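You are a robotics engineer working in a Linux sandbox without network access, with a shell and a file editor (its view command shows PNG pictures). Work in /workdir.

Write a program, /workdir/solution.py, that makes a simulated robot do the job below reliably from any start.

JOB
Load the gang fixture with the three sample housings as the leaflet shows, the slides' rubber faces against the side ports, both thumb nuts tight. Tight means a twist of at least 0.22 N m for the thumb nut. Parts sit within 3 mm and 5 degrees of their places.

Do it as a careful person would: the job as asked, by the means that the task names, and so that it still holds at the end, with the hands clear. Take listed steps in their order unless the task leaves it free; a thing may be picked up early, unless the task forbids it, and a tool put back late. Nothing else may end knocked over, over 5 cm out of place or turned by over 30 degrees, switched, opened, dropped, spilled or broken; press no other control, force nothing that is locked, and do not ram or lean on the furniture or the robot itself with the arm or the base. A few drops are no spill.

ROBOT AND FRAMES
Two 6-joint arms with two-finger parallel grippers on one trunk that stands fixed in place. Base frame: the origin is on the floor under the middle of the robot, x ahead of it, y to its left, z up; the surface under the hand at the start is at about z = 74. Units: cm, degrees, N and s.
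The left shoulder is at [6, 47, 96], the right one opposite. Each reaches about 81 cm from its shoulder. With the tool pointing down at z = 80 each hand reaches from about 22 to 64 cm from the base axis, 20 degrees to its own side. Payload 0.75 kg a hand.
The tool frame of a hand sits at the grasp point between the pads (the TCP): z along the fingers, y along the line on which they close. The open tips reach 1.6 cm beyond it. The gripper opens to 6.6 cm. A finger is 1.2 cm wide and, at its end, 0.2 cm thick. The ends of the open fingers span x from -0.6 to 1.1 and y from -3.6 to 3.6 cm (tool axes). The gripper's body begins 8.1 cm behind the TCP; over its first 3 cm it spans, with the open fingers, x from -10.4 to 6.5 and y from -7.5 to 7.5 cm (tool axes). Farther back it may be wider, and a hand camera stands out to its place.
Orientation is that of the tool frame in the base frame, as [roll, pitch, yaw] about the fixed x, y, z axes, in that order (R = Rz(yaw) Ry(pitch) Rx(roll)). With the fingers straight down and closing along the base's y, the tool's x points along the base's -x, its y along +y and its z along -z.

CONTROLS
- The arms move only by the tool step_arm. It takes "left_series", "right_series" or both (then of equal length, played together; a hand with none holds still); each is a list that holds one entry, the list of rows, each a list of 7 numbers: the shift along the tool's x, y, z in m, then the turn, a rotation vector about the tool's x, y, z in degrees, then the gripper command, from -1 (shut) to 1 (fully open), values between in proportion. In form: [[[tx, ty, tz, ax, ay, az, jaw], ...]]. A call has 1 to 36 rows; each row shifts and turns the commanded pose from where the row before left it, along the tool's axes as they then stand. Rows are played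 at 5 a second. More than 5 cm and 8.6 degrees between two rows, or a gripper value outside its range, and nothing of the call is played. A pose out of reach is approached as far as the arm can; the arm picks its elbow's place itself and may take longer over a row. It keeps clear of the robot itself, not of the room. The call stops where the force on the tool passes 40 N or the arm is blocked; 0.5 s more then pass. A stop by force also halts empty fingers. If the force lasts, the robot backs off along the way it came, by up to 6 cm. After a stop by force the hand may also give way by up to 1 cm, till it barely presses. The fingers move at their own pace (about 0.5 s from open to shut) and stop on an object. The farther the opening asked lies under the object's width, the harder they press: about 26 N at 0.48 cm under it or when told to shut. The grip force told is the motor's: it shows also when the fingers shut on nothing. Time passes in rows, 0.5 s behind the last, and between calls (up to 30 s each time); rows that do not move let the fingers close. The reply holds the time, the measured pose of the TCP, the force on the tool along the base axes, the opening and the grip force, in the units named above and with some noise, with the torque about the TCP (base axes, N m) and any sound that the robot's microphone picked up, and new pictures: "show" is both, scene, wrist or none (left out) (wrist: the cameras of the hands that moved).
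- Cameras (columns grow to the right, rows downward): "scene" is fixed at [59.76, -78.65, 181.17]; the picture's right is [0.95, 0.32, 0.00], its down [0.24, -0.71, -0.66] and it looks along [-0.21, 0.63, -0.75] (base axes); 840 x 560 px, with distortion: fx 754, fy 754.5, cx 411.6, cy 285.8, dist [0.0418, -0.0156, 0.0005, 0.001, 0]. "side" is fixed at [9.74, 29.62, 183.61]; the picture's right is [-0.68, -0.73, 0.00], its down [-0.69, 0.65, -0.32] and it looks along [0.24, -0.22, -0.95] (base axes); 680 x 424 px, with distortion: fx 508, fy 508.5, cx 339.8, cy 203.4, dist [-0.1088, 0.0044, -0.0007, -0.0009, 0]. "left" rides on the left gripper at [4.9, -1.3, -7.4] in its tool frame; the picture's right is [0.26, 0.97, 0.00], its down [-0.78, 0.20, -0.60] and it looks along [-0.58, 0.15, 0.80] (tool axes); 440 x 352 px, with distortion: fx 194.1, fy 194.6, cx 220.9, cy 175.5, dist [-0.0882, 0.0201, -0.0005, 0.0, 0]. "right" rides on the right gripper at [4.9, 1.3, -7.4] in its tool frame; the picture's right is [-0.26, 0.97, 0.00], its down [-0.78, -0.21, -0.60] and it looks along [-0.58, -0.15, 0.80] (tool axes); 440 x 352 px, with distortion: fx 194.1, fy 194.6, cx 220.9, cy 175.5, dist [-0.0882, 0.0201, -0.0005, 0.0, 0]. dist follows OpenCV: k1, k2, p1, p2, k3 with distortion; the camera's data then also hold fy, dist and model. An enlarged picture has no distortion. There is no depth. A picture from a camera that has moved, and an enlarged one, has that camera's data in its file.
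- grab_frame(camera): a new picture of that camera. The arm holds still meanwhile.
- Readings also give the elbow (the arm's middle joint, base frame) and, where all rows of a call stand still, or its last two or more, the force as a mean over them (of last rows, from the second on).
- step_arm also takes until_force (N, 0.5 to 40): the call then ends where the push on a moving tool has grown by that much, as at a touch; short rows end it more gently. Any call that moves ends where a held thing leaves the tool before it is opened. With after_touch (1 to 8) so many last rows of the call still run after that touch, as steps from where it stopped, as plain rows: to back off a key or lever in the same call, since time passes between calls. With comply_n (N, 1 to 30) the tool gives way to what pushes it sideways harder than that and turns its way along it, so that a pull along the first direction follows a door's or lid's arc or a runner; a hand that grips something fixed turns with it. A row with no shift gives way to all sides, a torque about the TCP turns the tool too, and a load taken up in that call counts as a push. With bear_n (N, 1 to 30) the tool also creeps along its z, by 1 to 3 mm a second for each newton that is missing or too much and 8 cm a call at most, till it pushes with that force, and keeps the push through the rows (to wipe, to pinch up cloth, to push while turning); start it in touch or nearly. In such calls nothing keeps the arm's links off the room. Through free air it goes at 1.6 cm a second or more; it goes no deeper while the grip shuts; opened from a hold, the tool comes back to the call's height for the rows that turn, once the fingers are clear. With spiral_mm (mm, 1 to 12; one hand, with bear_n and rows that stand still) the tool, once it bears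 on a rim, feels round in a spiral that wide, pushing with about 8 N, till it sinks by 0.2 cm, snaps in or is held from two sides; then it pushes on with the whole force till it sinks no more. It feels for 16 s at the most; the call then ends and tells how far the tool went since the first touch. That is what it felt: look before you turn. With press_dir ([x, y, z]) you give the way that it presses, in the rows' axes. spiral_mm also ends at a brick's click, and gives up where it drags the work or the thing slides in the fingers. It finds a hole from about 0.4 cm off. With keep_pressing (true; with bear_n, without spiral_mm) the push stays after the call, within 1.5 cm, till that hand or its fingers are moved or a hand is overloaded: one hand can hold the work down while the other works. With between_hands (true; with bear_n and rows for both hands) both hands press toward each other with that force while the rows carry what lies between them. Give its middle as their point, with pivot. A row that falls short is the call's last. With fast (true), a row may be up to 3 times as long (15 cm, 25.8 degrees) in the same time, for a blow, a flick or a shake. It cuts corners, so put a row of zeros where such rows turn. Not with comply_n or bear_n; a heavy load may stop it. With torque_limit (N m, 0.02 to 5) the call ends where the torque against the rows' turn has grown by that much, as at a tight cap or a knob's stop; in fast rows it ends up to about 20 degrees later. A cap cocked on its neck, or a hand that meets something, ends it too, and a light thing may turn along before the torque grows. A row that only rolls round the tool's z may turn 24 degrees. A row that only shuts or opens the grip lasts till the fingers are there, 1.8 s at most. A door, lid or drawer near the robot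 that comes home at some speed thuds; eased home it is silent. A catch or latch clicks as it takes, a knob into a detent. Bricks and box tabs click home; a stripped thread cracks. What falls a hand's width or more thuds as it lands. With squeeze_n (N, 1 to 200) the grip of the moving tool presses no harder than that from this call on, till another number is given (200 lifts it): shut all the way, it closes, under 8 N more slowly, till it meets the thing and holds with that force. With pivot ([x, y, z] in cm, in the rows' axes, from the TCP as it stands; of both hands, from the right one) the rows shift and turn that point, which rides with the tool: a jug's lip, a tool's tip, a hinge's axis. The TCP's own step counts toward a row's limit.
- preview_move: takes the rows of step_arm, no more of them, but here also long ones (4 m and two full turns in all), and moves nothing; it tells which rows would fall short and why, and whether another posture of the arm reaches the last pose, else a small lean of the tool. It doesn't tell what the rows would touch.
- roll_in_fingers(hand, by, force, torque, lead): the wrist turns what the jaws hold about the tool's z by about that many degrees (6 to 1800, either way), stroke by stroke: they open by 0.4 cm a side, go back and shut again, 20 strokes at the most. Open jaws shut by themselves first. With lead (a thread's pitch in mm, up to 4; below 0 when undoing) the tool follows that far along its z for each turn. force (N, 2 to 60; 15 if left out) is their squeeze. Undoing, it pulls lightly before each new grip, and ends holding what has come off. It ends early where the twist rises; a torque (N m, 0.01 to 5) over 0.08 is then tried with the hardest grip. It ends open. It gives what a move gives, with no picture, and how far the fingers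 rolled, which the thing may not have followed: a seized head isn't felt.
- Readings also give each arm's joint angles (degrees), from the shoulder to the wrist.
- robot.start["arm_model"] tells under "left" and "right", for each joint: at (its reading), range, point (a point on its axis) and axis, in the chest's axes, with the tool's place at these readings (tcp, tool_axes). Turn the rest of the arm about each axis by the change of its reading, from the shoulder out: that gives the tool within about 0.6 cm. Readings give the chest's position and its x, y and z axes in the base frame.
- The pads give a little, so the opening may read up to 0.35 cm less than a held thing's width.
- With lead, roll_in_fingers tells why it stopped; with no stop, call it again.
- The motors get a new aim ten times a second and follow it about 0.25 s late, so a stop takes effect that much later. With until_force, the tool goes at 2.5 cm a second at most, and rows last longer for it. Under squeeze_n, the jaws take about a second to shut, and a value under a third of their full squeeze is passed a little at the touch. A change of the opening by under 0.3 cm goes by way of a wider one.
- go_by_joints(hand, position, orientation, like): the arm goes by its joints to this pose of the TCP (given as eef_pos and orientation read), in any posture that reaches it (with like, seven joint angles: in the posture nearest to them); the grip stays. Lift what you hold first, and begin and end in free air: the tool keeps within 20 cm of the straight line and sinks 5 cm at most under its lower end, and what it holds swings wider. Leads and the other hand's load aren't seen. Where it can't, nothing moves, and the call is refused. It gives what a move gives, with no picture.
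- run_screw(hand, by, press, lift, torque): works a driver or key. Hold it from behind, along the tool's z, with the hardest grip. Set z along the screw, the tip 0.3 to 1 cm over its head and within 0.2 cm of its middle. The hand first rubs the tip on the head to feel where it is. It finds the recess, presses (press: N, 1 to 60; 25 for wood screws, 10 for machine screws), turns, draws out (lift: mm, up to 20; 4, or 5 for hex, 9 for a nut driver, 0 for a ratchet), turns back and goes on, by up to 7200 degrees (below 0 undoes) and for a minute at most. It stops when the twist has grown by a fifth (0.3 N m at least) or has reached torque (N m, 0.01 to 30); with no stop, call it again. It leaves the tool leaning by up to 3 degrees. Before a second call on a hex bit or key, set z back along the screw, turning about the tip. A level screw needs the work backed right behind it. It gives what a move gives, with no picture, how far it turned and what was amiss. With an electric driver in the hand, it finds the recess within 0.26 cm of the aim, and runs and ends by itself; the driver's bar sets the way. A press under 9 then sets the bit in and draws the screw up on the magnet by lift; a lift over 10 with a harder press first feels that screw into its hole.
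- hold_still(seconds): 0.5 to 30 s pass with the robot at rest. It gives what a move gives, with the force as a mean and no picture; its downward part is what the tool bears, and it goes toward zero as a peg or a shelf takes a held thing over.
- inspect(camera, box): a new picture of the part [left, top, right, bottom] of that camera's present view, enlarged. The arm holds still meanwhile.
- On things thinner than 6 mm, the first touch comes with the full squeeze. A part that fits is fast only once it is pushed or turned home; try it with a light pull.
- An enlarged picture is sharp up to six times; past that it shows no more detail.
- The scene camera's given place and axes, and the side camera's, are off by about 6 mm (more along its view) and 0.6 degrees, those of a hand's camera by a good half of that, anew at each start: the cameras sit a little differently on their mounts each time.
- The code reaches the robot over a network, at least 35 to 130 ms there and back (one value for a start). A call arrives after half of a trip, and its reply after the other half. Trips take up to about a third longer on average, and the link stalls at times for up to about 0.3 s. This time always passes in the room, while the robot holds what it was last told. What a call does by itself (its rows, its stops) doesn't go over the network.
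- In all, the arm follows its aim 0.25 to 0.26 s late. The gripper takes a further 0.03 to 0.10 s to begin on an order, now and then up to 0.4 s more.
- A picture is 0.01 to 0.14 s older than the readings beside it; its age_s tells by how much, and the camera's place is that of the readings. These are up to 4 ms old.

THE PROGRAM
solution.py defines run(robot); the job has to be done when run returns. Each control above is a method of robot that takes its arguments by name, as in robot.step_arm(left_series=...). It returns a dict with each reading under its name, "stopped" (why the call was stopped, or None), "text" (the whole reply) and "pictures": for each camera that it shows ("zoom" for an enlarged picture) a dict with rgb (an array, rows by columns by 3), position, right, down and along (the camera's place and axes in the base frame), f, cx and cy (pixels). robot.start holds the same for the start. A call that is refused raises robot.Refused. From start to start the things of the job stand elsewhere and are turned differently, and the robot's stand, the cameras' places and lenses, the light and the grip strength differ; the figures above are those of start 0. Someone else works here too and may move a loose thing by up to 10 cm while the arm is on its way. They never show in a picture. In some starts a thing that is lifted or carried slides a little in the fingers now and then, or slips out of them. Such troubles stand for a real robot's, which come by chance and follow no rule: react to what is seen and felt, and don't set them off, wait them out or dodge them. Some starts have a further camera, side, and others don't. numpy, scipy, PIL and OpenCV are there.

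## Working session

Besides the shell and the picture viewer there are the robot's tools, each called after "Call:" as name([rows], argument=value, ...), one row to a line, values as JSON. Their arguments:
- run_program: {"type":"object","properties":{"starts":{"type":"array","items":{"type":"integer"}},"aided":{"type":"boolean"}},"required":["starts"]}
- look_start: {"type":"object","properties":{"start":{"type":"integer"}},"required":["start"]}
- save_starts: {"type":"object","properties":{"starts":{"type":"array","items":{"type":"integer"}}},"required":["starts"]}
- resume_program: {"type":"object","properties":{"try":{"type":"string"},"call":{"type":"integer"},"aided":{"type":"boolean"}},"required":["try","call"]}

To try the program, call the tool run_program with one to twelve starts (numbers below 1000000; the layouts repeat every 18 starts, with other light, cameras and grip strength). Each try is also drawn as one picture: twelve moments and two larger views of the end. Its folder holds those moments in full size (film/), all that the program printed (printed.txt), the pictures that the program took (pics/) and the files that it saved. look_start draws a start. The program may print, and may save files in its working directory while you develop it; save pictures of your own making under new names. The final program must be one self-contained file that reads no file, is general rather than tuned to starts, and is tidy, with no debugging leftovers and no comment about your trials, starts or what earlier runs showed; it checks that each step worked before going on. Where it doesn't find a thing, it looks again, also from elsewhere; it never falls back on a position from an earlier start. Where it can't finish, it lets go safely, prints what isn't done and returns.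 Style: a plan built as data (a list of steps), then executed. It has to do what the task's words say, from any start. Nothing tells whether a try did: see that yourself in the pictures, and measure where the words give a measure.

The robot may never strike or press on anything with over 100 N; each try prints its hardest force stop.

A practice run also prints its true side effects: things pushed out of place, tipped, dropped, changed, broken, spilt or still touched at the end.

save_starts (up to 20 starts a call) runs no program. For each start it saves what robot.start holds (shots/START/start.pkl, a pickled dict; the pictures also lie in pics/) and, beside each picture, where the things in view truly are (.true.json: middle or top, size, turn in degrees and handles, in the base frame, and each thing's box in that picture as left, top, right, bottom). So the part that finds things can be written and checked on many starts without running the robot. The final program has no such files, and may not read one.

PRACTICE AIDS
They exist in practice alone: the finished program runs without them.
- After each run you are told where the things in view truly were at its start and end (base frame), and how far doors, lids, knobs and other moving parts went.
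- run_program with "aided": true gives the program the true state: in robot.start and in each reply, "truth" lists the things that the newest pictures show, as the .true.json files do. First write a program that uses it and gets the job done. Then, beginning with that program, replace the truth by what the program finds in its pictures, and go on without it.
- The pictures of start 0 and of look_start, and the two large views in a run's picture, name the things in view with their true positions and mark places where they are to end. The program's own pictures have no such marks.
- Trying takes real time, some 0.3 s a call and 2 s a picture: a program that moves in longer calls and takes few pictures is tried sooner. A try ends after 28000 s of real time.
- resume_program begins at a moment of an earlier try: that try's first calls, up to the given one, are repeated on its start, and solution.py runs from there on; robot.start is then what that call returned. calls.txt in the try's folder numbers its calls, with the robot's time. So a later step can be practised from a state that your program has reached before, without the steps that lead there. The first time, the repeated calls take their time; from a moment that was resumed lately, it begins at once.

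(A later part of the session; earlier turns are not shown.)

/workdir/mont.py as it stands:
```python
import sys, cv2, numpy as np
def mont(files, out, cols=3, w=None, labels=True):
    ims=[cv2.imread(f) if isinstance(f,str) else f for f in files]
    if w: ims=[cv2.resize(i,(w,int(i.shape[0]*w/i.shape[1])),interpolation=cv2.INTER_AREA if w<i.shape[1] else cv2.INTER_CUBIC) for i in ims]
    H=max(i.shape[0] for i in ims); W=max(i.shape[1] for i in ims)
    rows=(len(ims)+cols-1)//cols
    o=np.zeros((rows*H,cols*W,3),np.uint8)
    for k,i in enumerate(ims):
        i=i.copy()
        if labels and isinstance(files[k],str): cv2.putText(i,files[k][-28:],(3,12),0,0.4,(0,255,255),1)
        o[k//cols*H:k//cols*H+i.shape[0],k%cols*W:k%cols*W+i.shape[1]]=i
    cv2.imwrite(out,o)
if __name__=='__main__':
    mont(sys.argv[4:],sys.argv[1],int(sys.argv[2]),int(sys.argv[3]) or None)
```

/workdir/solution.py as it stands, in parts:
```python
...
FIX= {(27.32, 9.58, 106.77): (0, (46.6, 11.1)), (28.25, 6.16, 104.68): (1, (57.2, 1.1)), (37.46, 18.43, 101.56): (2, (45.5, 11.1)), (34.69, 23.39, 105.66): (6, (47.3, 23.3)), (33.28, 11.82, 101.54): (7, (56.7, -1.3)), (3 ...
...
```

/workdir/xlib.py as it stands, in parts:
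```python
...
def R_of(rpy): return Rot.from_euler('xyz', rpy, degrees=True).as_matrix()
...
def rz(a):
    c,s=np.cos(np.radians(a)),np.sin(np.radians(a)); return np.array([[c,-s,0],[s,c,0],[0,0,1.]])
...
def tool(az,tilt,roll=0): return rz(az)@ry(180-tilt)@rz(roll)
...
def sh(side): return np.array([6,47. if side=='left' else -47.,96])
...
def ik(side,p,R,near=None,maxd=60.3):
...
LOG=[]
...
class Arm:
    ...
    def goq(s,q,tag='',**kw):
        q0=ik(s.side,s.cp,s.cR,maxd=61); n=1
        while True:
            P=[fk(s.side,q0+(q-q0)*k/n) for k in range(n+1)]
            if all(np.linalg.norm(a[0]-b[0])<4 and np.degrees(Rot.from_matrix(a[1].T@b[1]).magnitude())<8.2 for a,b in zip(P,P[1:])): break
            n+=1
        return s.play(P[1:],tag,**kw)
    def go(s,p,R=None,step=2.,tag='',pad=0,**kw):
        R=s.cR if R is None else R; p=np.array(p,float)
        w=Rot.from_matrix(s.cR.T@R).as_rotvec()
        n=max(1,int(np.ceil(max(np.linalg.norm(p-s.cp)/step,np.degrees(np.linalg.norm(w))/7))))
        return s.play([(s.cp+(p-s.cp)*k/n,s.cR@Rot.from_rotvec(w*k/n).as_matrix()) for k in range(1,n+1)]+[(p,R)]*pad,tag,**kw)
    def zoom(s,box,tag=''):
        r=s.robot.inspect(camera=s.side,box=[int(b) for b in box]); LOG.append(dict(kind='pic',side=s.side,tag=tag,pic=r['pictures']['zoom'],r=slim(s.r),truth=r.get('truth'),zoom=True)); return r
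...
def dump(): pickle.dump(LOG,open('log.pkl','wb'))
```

```bash
cd /workdir; for s in 1 7; do grep -n -B2 -A1 -E "force|block" runs/004_start$s/printed.txt | cut -c1-260 | head -8; done; grep -E "^[lr] (view|back|off|jaw)" runs/004_start0/printed.txt | cut -c1-150 | sed -n '8,32p'
python3 - <<'EOF'
from vis import *
from mont import mont
ims=[]
for s in (0,1,6,7):
    L=pickle.load(open(f'runs/004_start{s}/log.pkl','rb'))
    for l in L:
        if l['kind']=='fix' and l['tag']=='housing':
            im=l['pic']['rgb']; H,W=im.shape[:2]; ims.append(cv2.resize(im[:,W//2-int(H*.6):W//2+int(H*.6),::-1],(480,400)))
print(len(ims))
mont([ims[i] for i in (0,2,3,5,6,9,10,12,15,17,18,21)],'tmp/a.png',4)
EOF
```

```text
1:l park t 4.2 p [ 34.42  46.98 109.66] err [  8.42 -11.02   1.66] dq [-25.1   9.5 -11.1  -5.4  -0.3 -15.2] F [-7.0, -3.3, -0.4] w 6.44 stopped in row 18 (left hand): the force on the tool passed its limit at 40 N (the readings are from after the stop); the co
2-r park t 7.5 p [ 26.54 -57.94 107.78] err [ 0.54  0.06 -0.22] dq [-0.1  1.2 -0.6  1.  -0.1  0.2] F [4.7, -2.7, 2.5] w 6.6 
--
25-l view t 48.6 p [ 54.42  16.77 109.8 ] err [0.58 2.88 8.4 ] dq [  1.9 -10.1   4.7  -2.1  -8.7  28.1] F [8.9, -3.9, 1.5] w 6.58 
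26-l view t 50.6 p [ 54.46  11.1  104.85] err [1.71 3.89 8.15] dq [ -0.  -15.   19.9  27.9 -21.5  -3.9] F [-5.4, 6.5, -1.6] w 6.58 
27:l park t 54.8 p [ 46.33  55.48 114.56] err [20.33 -2.52  6.56] dq [-15.1  12.7 -16.   -4.4 -33.3  52.1] F [2.0, 0.4, -0.1] w 6.58 stopped in row 18 (left hand): the arm was blocked (forearm on something outside); the commanded pose is now the measured one
28-l jaw t 56.2 p [ 46.34  55.48 114.55] err [20.34 -2.52  6.55] dq [-15.   12.7 -16.   -4.5 -33.3  52.4] F [1.6, -0.5, -0.6] w 6.56 
1:l park t 3.6 p [ 34.14  46.5  108.19] err [  8.14 -11.5    0.19] dq [-25.9   9.6  -8.3  -5.7  -1.9 -16. ] F [-5.1, 0.6, -3.4] w 6.16 stopped in row 15 (left hand): the force on the tool passed its limit at 40 N (the readings are from after the stop); the com
2-r park t 6.5 p [ 26.25 -58.15 107.91] err [ 0.25 -0.15 -0.09] dq [-0.7  0.8 -0.5  0.8 -0.  -0.5] F [3.4, -1.4, 2.9] w 6.61 
--
25-l view t 50.7 p [4.9370e+01 7.0000e-02 1.0327e+02] err [ -3.83 -14.52   3.29] dq [-13.4   3.5  -7.4   0.9 -14.   -0.2] F [11.5, -12.0, 3.9] w 6.6 
26-l view t 52.0 p [49.86  1.24 99.1 ] err [ -2.58 -15.51   3.06] dq [-13.7   7.1  -9.3  -1.3 -15.6   1.5] F [6.8, -8.7, -0.4] w 6.6 
27:l park t 57.2 p [34.34 44.98 97.69] err [  8.34 -13.02 -10.31] dq [-20.8   4.2  19.3 -20.4 -35.2  15. ] F [-2.7, -0.3, -1.1] w 6.6 stopped in row 22 (left hand): the arm was blocked (hand on something outside); the commanded pose is now the measured one
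28-l jaw t 58.6 p [34.38 44.99 97.68] err [  8.38 -13.01 -10.32] dq [-20.8   4.3  19.3 -20.3 -35.3  15. ] F [-4.3, -1.1, -0.6] w 6.6 
l view t 24.3 p [ 32.32  21.87 100.21] err [ 0.37 -0.16 -0.18] dq [ 0.3  0.8 -0.5 -0.1 -0.3 -0. ] F [4.7, -4.1, 0.7] w 6.58 
l view t 26.0 p [41.54  6.82 98.57] err [-0.23  0.23 -0.05] dq [ 0.2 -0.1  0.2 -0.4  0.5  0.4] F [-4.4, 6.9, -1.8] w 6.58 
l view t 27.6 p [40.81  9.54 95.12] err [-0.31 -0.14  0.12] dq [-0.4 -0.2  0.  -0.1  0.2  0.6] F [-7.1, 7.5, -0.3] w 6.58 
l view t 31.9 p [ 34.13  29.47 100.17] err [-0.13 -0.15 -0.04] dq [ 0.   0.1 -0.1 -1.4  0.3  1.1] F [3.9, -3.9, 0.6] w 6.58 
l off t 32.8 p [ 34.66  30.92 100.6 ] err [-0.14 -0.23 -0.02] dq [-0.1  0.2 -0.2 -1.4  0.4  0.6] F [3.5, -3.0, 1.1] w 6.58 
l back t 33.6 p [33.9  29.97 99.95] err [-0.36  0.35 -0.26] dq [ 0.4 -0.8  1.1 -1.2 -0.2  1.3] F [-3.9, 2.4, -2.9] w 6.58 
l off t 34.5 p [33.23 28.29 99.58] err [-0.35  0.25 -0.25] dq [ 0.1 -0.6  0.8 -0.3 -0.1  0.4] F [-3.1, 4.3, -2.3] w 6.58 
l back t 35.2 p [ 34.13  29.37 100.21] err [-0.13 -0.25  0.  ] dq [-0.3  0.2 -0.3 -1.   0.4  0.2] F [4.1, -4.1, 0.6] w 6.58 
l view t 37.7 p [ 40.97  23.89 101.84] err [-0.27  0.26 -0.13] dq [ 0.4 -0.5  0.8 -0.7 -0.   0.8] F [-5.1, 3.1, -2.8] w 6.58 
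l view t 40.3 p [30.83 19.96 98.95] err [ 0.11  0.01 -0.14] dq [ 0.2  0.4 -0.2 -0.3  0.1  0. ] F [2.6, -5.5, 0.8] w 6.58 
l view t 42.6 p [ 48.6   10.14 100.68] err [-0.28 -0.01 -0.09] dq [-0.2 -0.2  0.5  0.  -0.  -0.4] F [-8.6, 7.8, -3.8] w 6.58 
l view t 43.9 p [46.48 13.1  95.55] err [ 0.1  -0.27  0.55] dq [-0.2 -0.1 -0.9 -0.   0.2  0.5] F [-0.1, -0.8, 2.4] w 6.58 
l view t 45.1 p [44.99 16.68 97.74] err [ 0.05 -0.26 -0.76] dq [-0.2  1.4 -0.9  0.1  0.5  0.4] F [8.7, -6.2, 1.0] w 6.58 
l view t 46.9 p [ 38.48  30.62 101.18] err [-0.   -0.16 -0.13] dq [ 0.2  0.7 -0.4 -0.8  0.7  0.6] F [6.6, -2.2, 1.2] w 6.58 
l view t 48.5 p [38.99 22.27 97.47] err [-0.4   0.23 -0.04] dq [ 0.3 -0.7  1.  -0.7 -0.2  0.9] F [-5.5, 4.8, -0.6] w 6.58 
l view t 49.8 p [33.33 21.22 98.35] err [-0.15  0.16 -0.67] dq [ 0.3  0.5  0.7 -0.5 -0.3 -0.2] F [0.5, -1.6, -3.7] w 6.58 
l view t 52.6 p [ 42.53  11.99 100.44] err [-0.15  0.28 -0.05] dq [ 0.3 -0.4  0.6 -0.5  0.  -0.1] F [-6.4, 6.5, -2.7] w 6.58 
l jaw t 59.3 p [ 26.88  56.98 107.73] err [ 0.88 -1.02 -0.27] dq [-1.1  0.9 -0.2 -2.5 -0.2  1.8] F [8.3, -6.8, 4.9] w 6.43 
l jaw t 60.9 p [ 26.22  58.03 107.64] err [ 0.22  0.03 -0.36] dq [ 0.7  0.9 -0.1 -1.1 -0.   1.1] F [2.7, 1.0, 2.8] w 3.31 
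l jaw t 62.5 p [ 26.17  58.05 107.59] err [ 0.17  0.05 -0.41] dq [ 0.9  0.8  0.1 -1.1 -0.1  1.1] F [4.7, 1.6, 2.6] w 1.6 
l jaw t 64.1 p [ 26.11  58.02 107.52] err [ 0.11  0.02 -0.48] dq [ 0.9  0.7  0.3 -1.2 -0.2  1.1] F [4.2, 0.8, 2.5] w 0.03 
r view t 72.8 p [ 37.27  -8.83 101.32] err [-0.13 -0.46 -0.06] dq [-0.1 -0.5  0.8 -0.3  0.1  0.9] F [-4.0, -5.0, -0.5] w 6.58 
r view t 74.8 p [41.51  9.53 99.59] err [ 0.26 -0.27 -0.12] dq [-0.2  0.3 -0.5 -0.3  0.7 -0.3] F [-8.4, -14.2, -3.6] w 6.58 
r view t 76.5 p [39.49 -2.94 95.89] err [ 0.02  0.3  -0.76] dq [ 0.1  1.4 -0.9  0.1  0.4 -0.7] F [6.7, 8.1, -0.4] w 6.58 
r view t 78.8 p [42.16 -2.97 96.17] err [-0.44  0.02 -0.12] dq [ 0.4 -0.2  0.6 -0.2  0.  -0.6] F [-7.5, -8.2, -2.5] w 6.58 
24
```

View /workdir/tmp/a.png

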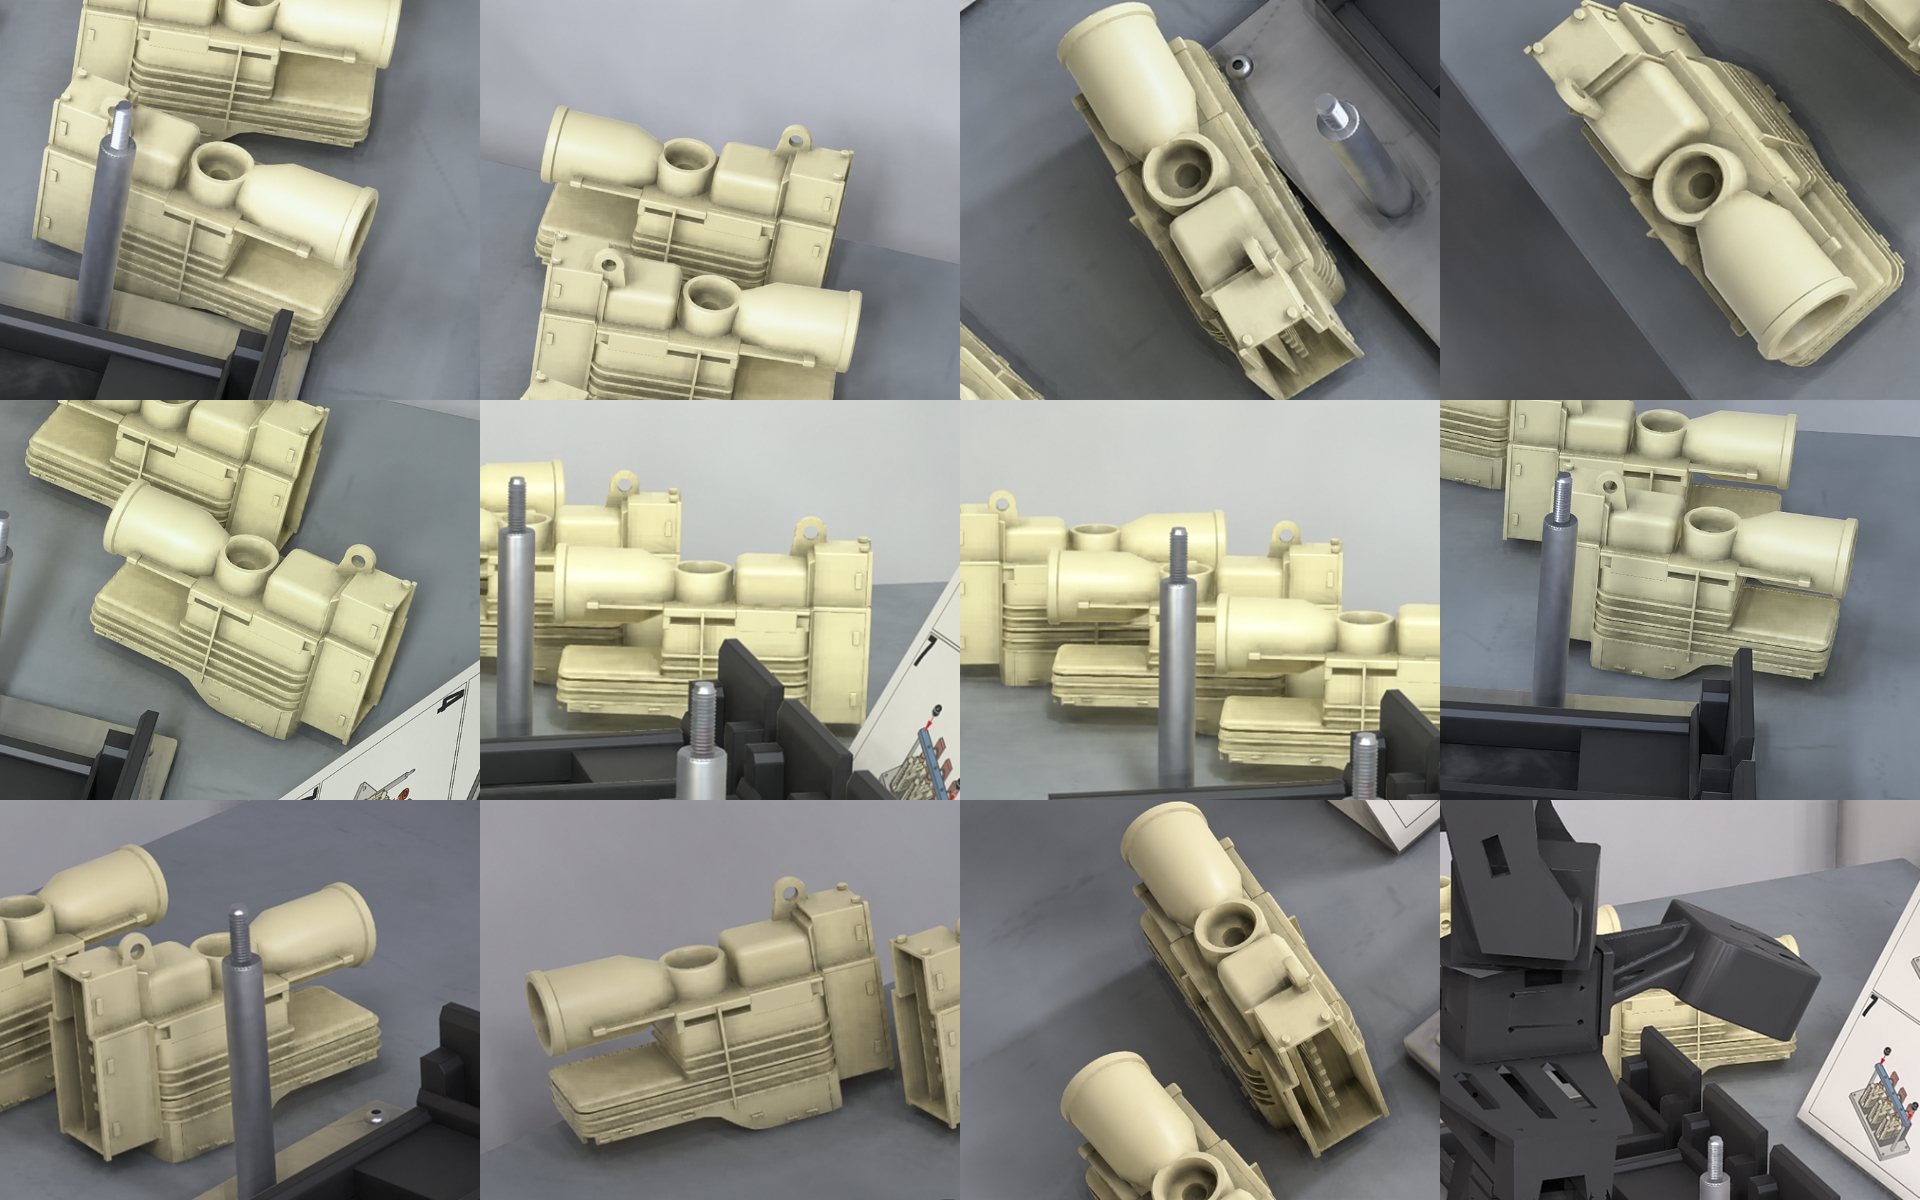

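```bash
cd /workdir
python3 - <<'EOF'
from vis import *
from mont import mont
ims=[]
for s in (0,1,6,7):
    L=pickle.load(open(f'runs/004_start{s}/log.pkl','rb'))
    for l in L:
        if l['kind']=='fix' and l['tag']=='fixture':
            im=l['pic']['rgb']; g=(255*(im/255.)**0.6).astype(np.uint8); ims.append(g[...,::-1].copy())
mont([ims[i] for i in (2,3,4,5)],'tmp/a.png',2)
EOF
```

```text
(no output)
```

View /workdir/tmp/a.png

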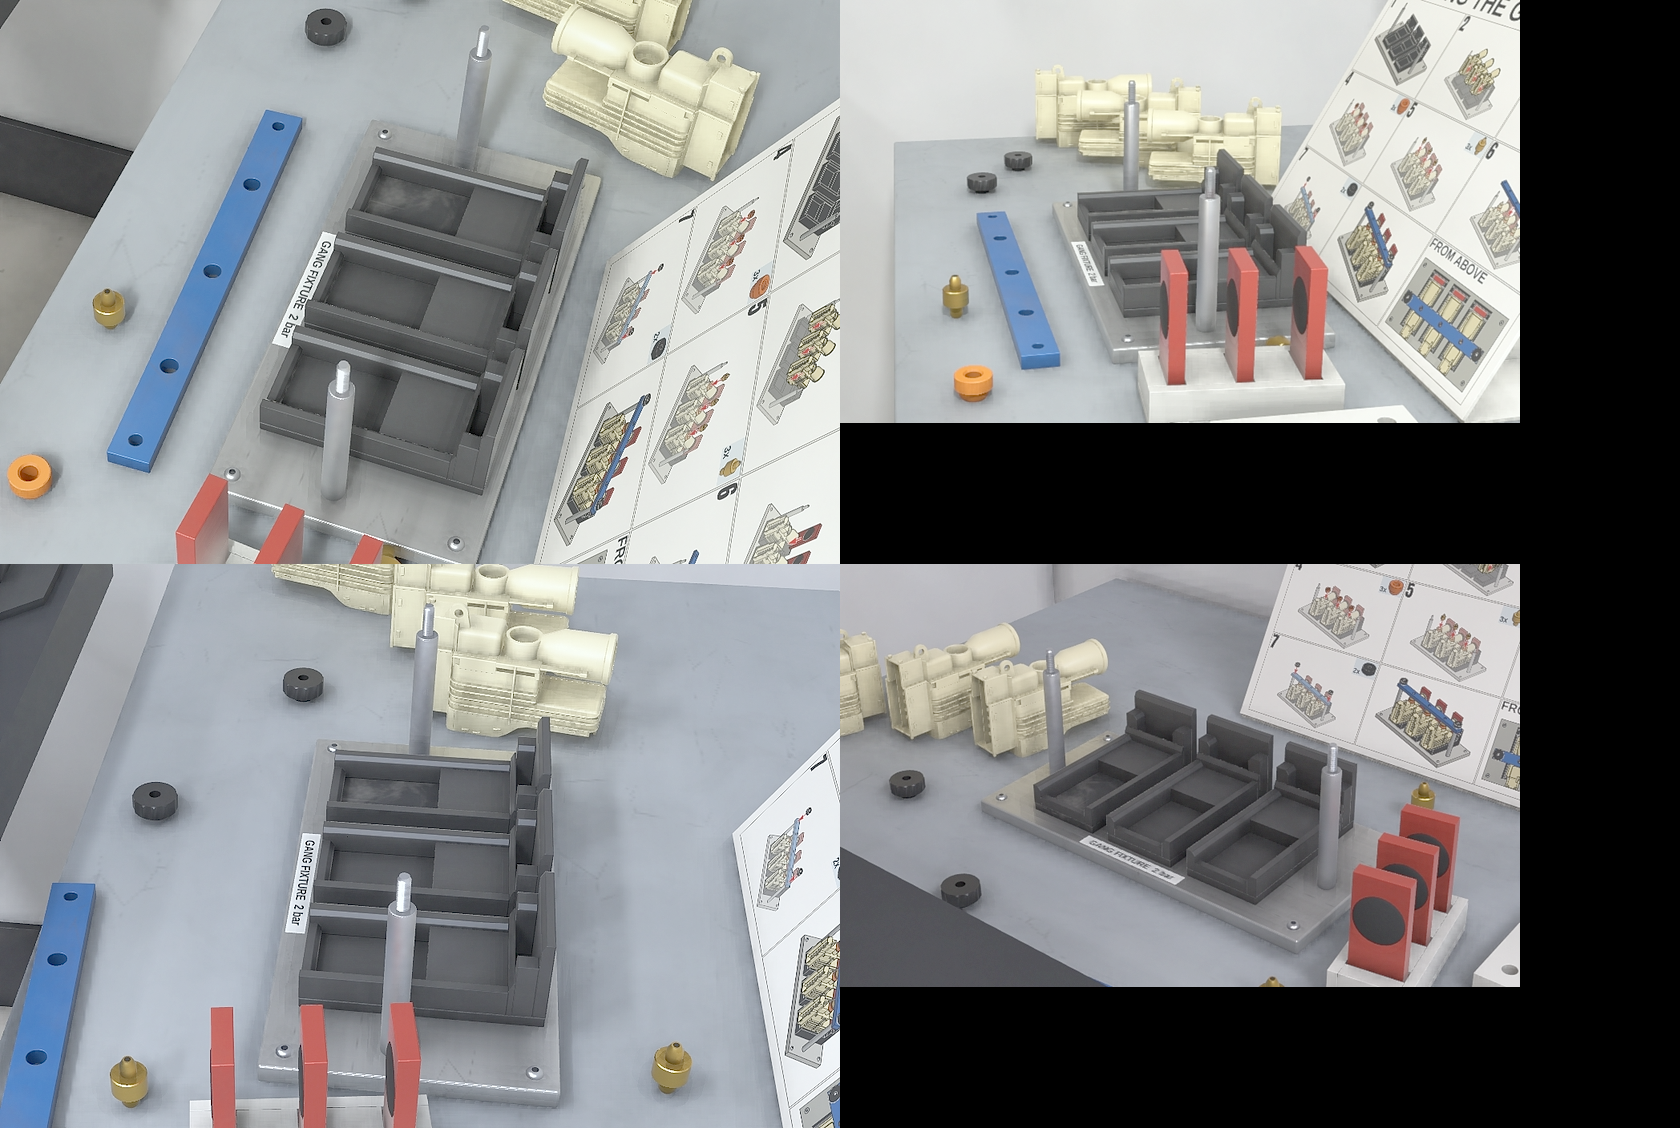

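```bash
cd /workdir; cat > x3.py <<'EOF'
def pj(d,X):
    c=np.array([d['right'],d['down'],d['along']])@(np.array(X)-d['position']); return np.array([d['cx'],d['cy']])+d['f']*c[:2]/c[2],c[2]
def run(robot):
    key=min(FIX,key=lambda k:np.linalg.norm(np.array(k)-robot.start['left_eef_pos'])); seed,(fx,fy)=FIX[key]
    F=np.array([fx,fy,76.])
    arms=[Arm(robot,'left'),Arm(robot,'right')]
    for a in arms:
        s=1 if a.side=='left' else -1
        a.goq(ik(a.side,np.array([26,36 if s>0 else -60,108.]),tool(0,0)),'park')
    for cam in('scene','side'):
        d=robot.start['pictures'][cam]; H,W=d['rgb'].shape[:2]
        r=robot.grab_frame(camera=cam); LOG.append(dict(kind='fix',cam=cam,tag='all',pic=r['pictures'][cam],truth=r['truth']))
        tg=[('nestR',F+[1,-9,2]),('nestL',F+[1,9,2])]
        for n in ('sealing sleeve','test nipple','thumb nut','blanking slide'):
            c=[t for t in r['truth'] if t['name']==n]
            if c: tg.append((n,min(c,key=lambda t:np.linalg.norm(np.array(t['centre'])-d['position']))['centre']))
        for tag,X in tg:
            uv,z=pj(d,X); h=H/12; w=W/12
            box=[int(np.clip(v,0,m)) for v,m in zip((uv[0]-w,uv[1]-h,uv[0]+w,uv[1]+h),(W,H,W,H))]
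            try: q=robot.inspect(camera=cam,box=box); LOG.append(dict(kind='fix',cam=cam,tag=tag,X=X,pic=q['pictures']['zoom'],truth=r['truth']))
            except robot.Refused as e: print(e)
    a=arms[1]; d=robot.start['pictures']['right']; R0=R_of(robot.start['right_orientation'])
    pc=R0.T@(d['position']-np.array(robot.start['right_eef_pos']));Rc=R0.T@np.array([d['right'],d['down'],d['along']]).T
    if seed==1:
      for X in ([44.9,-36.7,75.8],[52.3,-43.2,74.9]):
        X=np.array(X); az=np.degrees(np.arctan2(*(X-sh('right'))[[1,0]]))
        R=tool(az,35); p=X+[0,0,4.2]+rz(az)@[-2,0,0]
        a.goq(ik('right',p+[0,0,10],R)); a.go(p)
        c=(a.R@Rc).T@(X-a.p-a.R@pc); uv=194*c[:2]/c[2]+[220,176]
        a.zoom([uv[0]-55,uv[1]-44,uv[0]+55,uv[1]+44],'part'); a.go(p+[0,0,10])
    dump(); print('.'*3000)
EOF
cat xlib.py tmp/ids.txt x3.py | sed "s/; print('.'\*3000)//" > solution.py
```

```text
(no output)
```

Call:
run_program(starts=[1,4], aided=true)

```text
start 1: the program ran to its end; ended at 17 s after 24 calls; force stops 0; side effects: none; picture: runs/005_start1/film.png
truly, at the start (base frame, cm): sample housing middle [67.3, 25.6, 79.2], turned -16.0 degrees; blanking slide middle [50.9, -24.2, 79.9], turned -95.0 degrees; sealing sleeve middle [52.3, -43.2, 74.9], turned 135.0 degrees; test nipple middle [36.7, -5.9, 75.8], turned -167.0 degrees; sample housing middle [60.9, 36.8, 79.2], turned -13.0 degrees; blanking slide middle [55.7, -24.6, 79.9], turned -95.0 degrees; sealing sleeve middle [68.7, -41.8, 74.9], turned 145.0 degrees; test nipple middle [44.9, -36.7, 75.8], turned 54.0 degrees; sample housing middle [57.0, 46.8, 79.2], turned 174.0 degrees; blanking slide middle [60.5, -25.0, 79.9], turned -95.0 degrees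; sealing sleeve middle [37.2, -20.3, 74.9], turned -130.0 degrees; test nipple middle [60.8, -19.0, 75.1], turned 9.0 degrees; clamp bar middle [42.0, 0.4, 74.6], turned -88.0 degrees; thumb nut middle [41.3, 28.0, 74.9], turned -116.0 degrees; thumb nut middle [46.1, 35.9, 74.9], turned -27.0 degrees; slide holder middle [55.7, -24.6, 75.5], turned -95.0 degrees
truly, at the end (base frame, cm): sample housing middle [67.3, 25.6, 79.2], turned -16.0 degrees; blanking slide middle [50.9, -24.2, 79.9], turned -95.0 degrees; sealing sleeve middle [52.3, -43.2, 74.9], turned 135.0 degrees; test nipple middle [36.7, -5.9, 75.8], turned -167.0 degrees; sample housing middle [60.9, 36.8, 79.2], turned -13.0 degrees; blanking slide middle [55.7, -24.6, 79.9], turned -95.0 degrees; sealing sleeve middle [68.7, -41.8, 74.9], turned 145.0 degrees; test nipple middle [44.9, -36.7, 75.8], turned 54.0 degrees; sample housing middle [57.0, 46.8, 79.2], turned 174.0 degrees; blanking slide middle [60.5, -25.0, 79.9], turned -95.0 degrees; sealing sleeve middle [37.2, -20.3, 74.9], turned -130.0 degrees; test nipple middle [60.8, -19.0, 75.1], turned 9.0 degrees; clamp bar middle [42.0, 0.4, 74.6], turned -88.0 degrees; thumb nut middle [41.3, 28.0, 74.9], turned -116.0 degrees; thumb nut middle [46.1, 35.9, 74.9], turned -27.0 degrees; bush pack middle [55.5, -51.0, 75.0], turned -84.0 degrees
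truly, parts that move: brown mailer left front ear turns from 90 (shut) to 0 (open) degrees: -0 at the start, -0 to -0 on the way, -0 at the end
l park t 2.4 p [ 26.    35.9  107.86] err [-0.   -0.1  -0.14] dq [ 0.3  0.1  0.1 -0.6 -0.2  0.3] F [2.8, -3.0, 2.4] w 6.64 
r park t 6.0 p [ 26.36 -59.86 107.61] err [ 0.36  0.14 -0.39] dq [-0.1  1.  -0.1  1.  -0.1 -0.1] F [4.7, -2.9, 1.6] w 6.6 
r  t 9.5 p [ 42.9  -36.98  90.68] err [-0.07  0.23  0.68] dq [ 0.1 -1.  -0.5  1.5  1.4 -0.9] F [1.4, -0.5, 2.7] w 6.6 
r  t 11.1 p [ 43.15 -36.72  80.49] err [0.18 0.49 0.49] dq None F [1.4, 2.2, 2.7] w 6.6 
r  t 12.7 p [ 42.5  -36.82  89.1 ] err [-0.47  0.39 -0.9 ] dq [ 0.6  1.   0.4  1.3 -0.2 -0.4] F [-1.4, -0.6, -4.4] w 6.6 
r  t 13.8 p [ 49.77 -42.96  88.9 ] err [-0.54  0.4  -0.2 ] dq [ 0.3 -0.3  0.6  2.4  0.5 -1.6] F [-6.0, 0.3, 0.7] w 6.6 
r  t 15.6 p [ 50.56 -43.    81.52] err [0.25 0.36 2.42] dq None F [2.2, 0.1, 3.6] w 6.6 
r  t 17.2 p [ 49.99 -42.81  89.98] err [-0.32  0.55  0.88] dq [ 0.4 -1.1 -1.4  2.2  4.3 -1.6] F [-0.7, -0.9, -4.7] w 6.6

start 4: the program ran to its end; ended at 8 s after 16 calls; force stops 0; side effects: none; picture: runs/005_start4/film.png
truly, at the start (base frame, cm): sample housing middle [50.1, 30.3, 79.2], turned 172.0 degrees; blanking slide middle [38.9, -18.4, 79.9], turned -83.0 degrees; sealing sleeve middle [60.7, -30.3, 74.9], turned 43.0 degrees; test nipple middle [50.5, -25.8, 76.6], turned 45.0 degrees; sample housing middle [49.4, 38.8, 79.2], turned 177.0 degrees; blanking slide middle [43.6, -17.8, 79.9], turned -83.0 degrees; sealing sleeve middle [59.1, -14.6, 74.9], turned -105.0 degrees; test nipple middle [35.8, -24.7, 75.8], turned -82.0 degrees; sample housing middle [40.7, 49.2, 79.2], turned -163.0 degrees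; blanking slide middle [48.4, -17.2, 79.9], turned -83.0 degrees; sealing sleeve middle [27.7, 2.6, 74.9], turned 7.0 degrees; test nipple middle [34.4, -29.2, 75.8], turned 1.0 degrees; clamp bar middle [32.6, 9.3, 74.6], turned 90.0 degrees; thumb nut middle [29.3, 31.6, 74.9], turned -124.0 degrees; thumb nut middle [28.1, 42.1, 74.9], turned -7.0 degrees; slide holder middle [43.7, -17.8, 75.5], turned -83.0 degrees
truly, at the end (base frame, cm): sample housing middle [50.1, 30.3, 79.2], turned 172.0 degrees; blanking slide middle [38.9, -18.4, 79.9], turned -83.0 degrees; sealing sleeve middle [60.7, -30.3, 74.9], turned 43.0 degrees; test nipple middle [50.5, -25.8, 76.6], turned 45.0 degrees; sample housing middle [49.4, 38.8, 79.2], turned 177.0 degrees; blanking slide middle [43.6, -17.8, 79.9], turned -83.0 degrees; sealing sleeve middle [59.1, -14.6, 74.9], turned -105.0 degrees; test nipple middle [35.8, -24.7, 75.8], turned -82.0 degrees; sample housing middle [40.7, 49.2, 79.2], turned -163.0 degrees; blanking slide middle [48.4, -17.2, 79.9], turned -83.0 degrees; sealing sleeve middle [27.7, 2.6, 74.9], turned 7.0 degrees; test nipple middle [34.4, -29.2, 75.8], turned 1.0 degrees; clamp bar middle [32.6, 9.3, 74.6], turned 90.0 degrees; thumb nut middle [29.3, 31.6, 74.9], turned -124.0 degrees; thumb nut middle [28.1, 42.1, 74.9], turned -7.0 degrees; brown mailer left front ear middle [29.2, -67.1, 74.1], turned to -0.0 degrees (shut 90.0, open 0.0)
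truly, parts that move: brown mailer left front ear turns from 90 (shut) to 0 (open) degrees: -0 at the start, -0 to -0 on the way, -0 at the end
l park t 2.3 p [ 25.96  36.05 108.05] err [-0.04  0.05  0.05] dq [ 0.6 -0.3  0.1 -0.6 -0.1  0.4] F [3.0, -3.7, 2.7] w 6.59 
r park t 6.2 p [ 26.23 -60.04 107.57] err [ 0.23 -0.04 -0.43] dq [-0.8  0.9  0.1  1.3 -0.3 -0.9] F [4.1, -1.7, 2.1] w 6.59
```

```bash
cd /workdir; python3 - <<'EOF'
from vis import *
from mont import mont
A=[];B=[]
for s in (1,4):
    L=pickle.load(open(f'runs/005_start{s}/log.pkl','rb'))
    for l in L:
        if 'pic' in l:
            im=l['pic']['rgb']; g=(255*(im/255.)**0.6).astype(np.uint8)[...,::-1].copy()
            if l['tag'] in('nestR','nestL') and (s,l['cam'],l['tag']) in((1,'scene','nestR'),(1,'side','nestL'),(4,'side','nestL'),(4,'scene','nestR')): A.append(g)
            if l['tag']=='part': B.append(g)
            if s==1 and l['tag'] in('thumb nut','blanking slide') and l['cam']=='side': B.append(g[:,120:560])
mont(A,'tmp/a.png',2); mont(B,'tmp/b.png',4)
EOF
```

```text
(no output)
```

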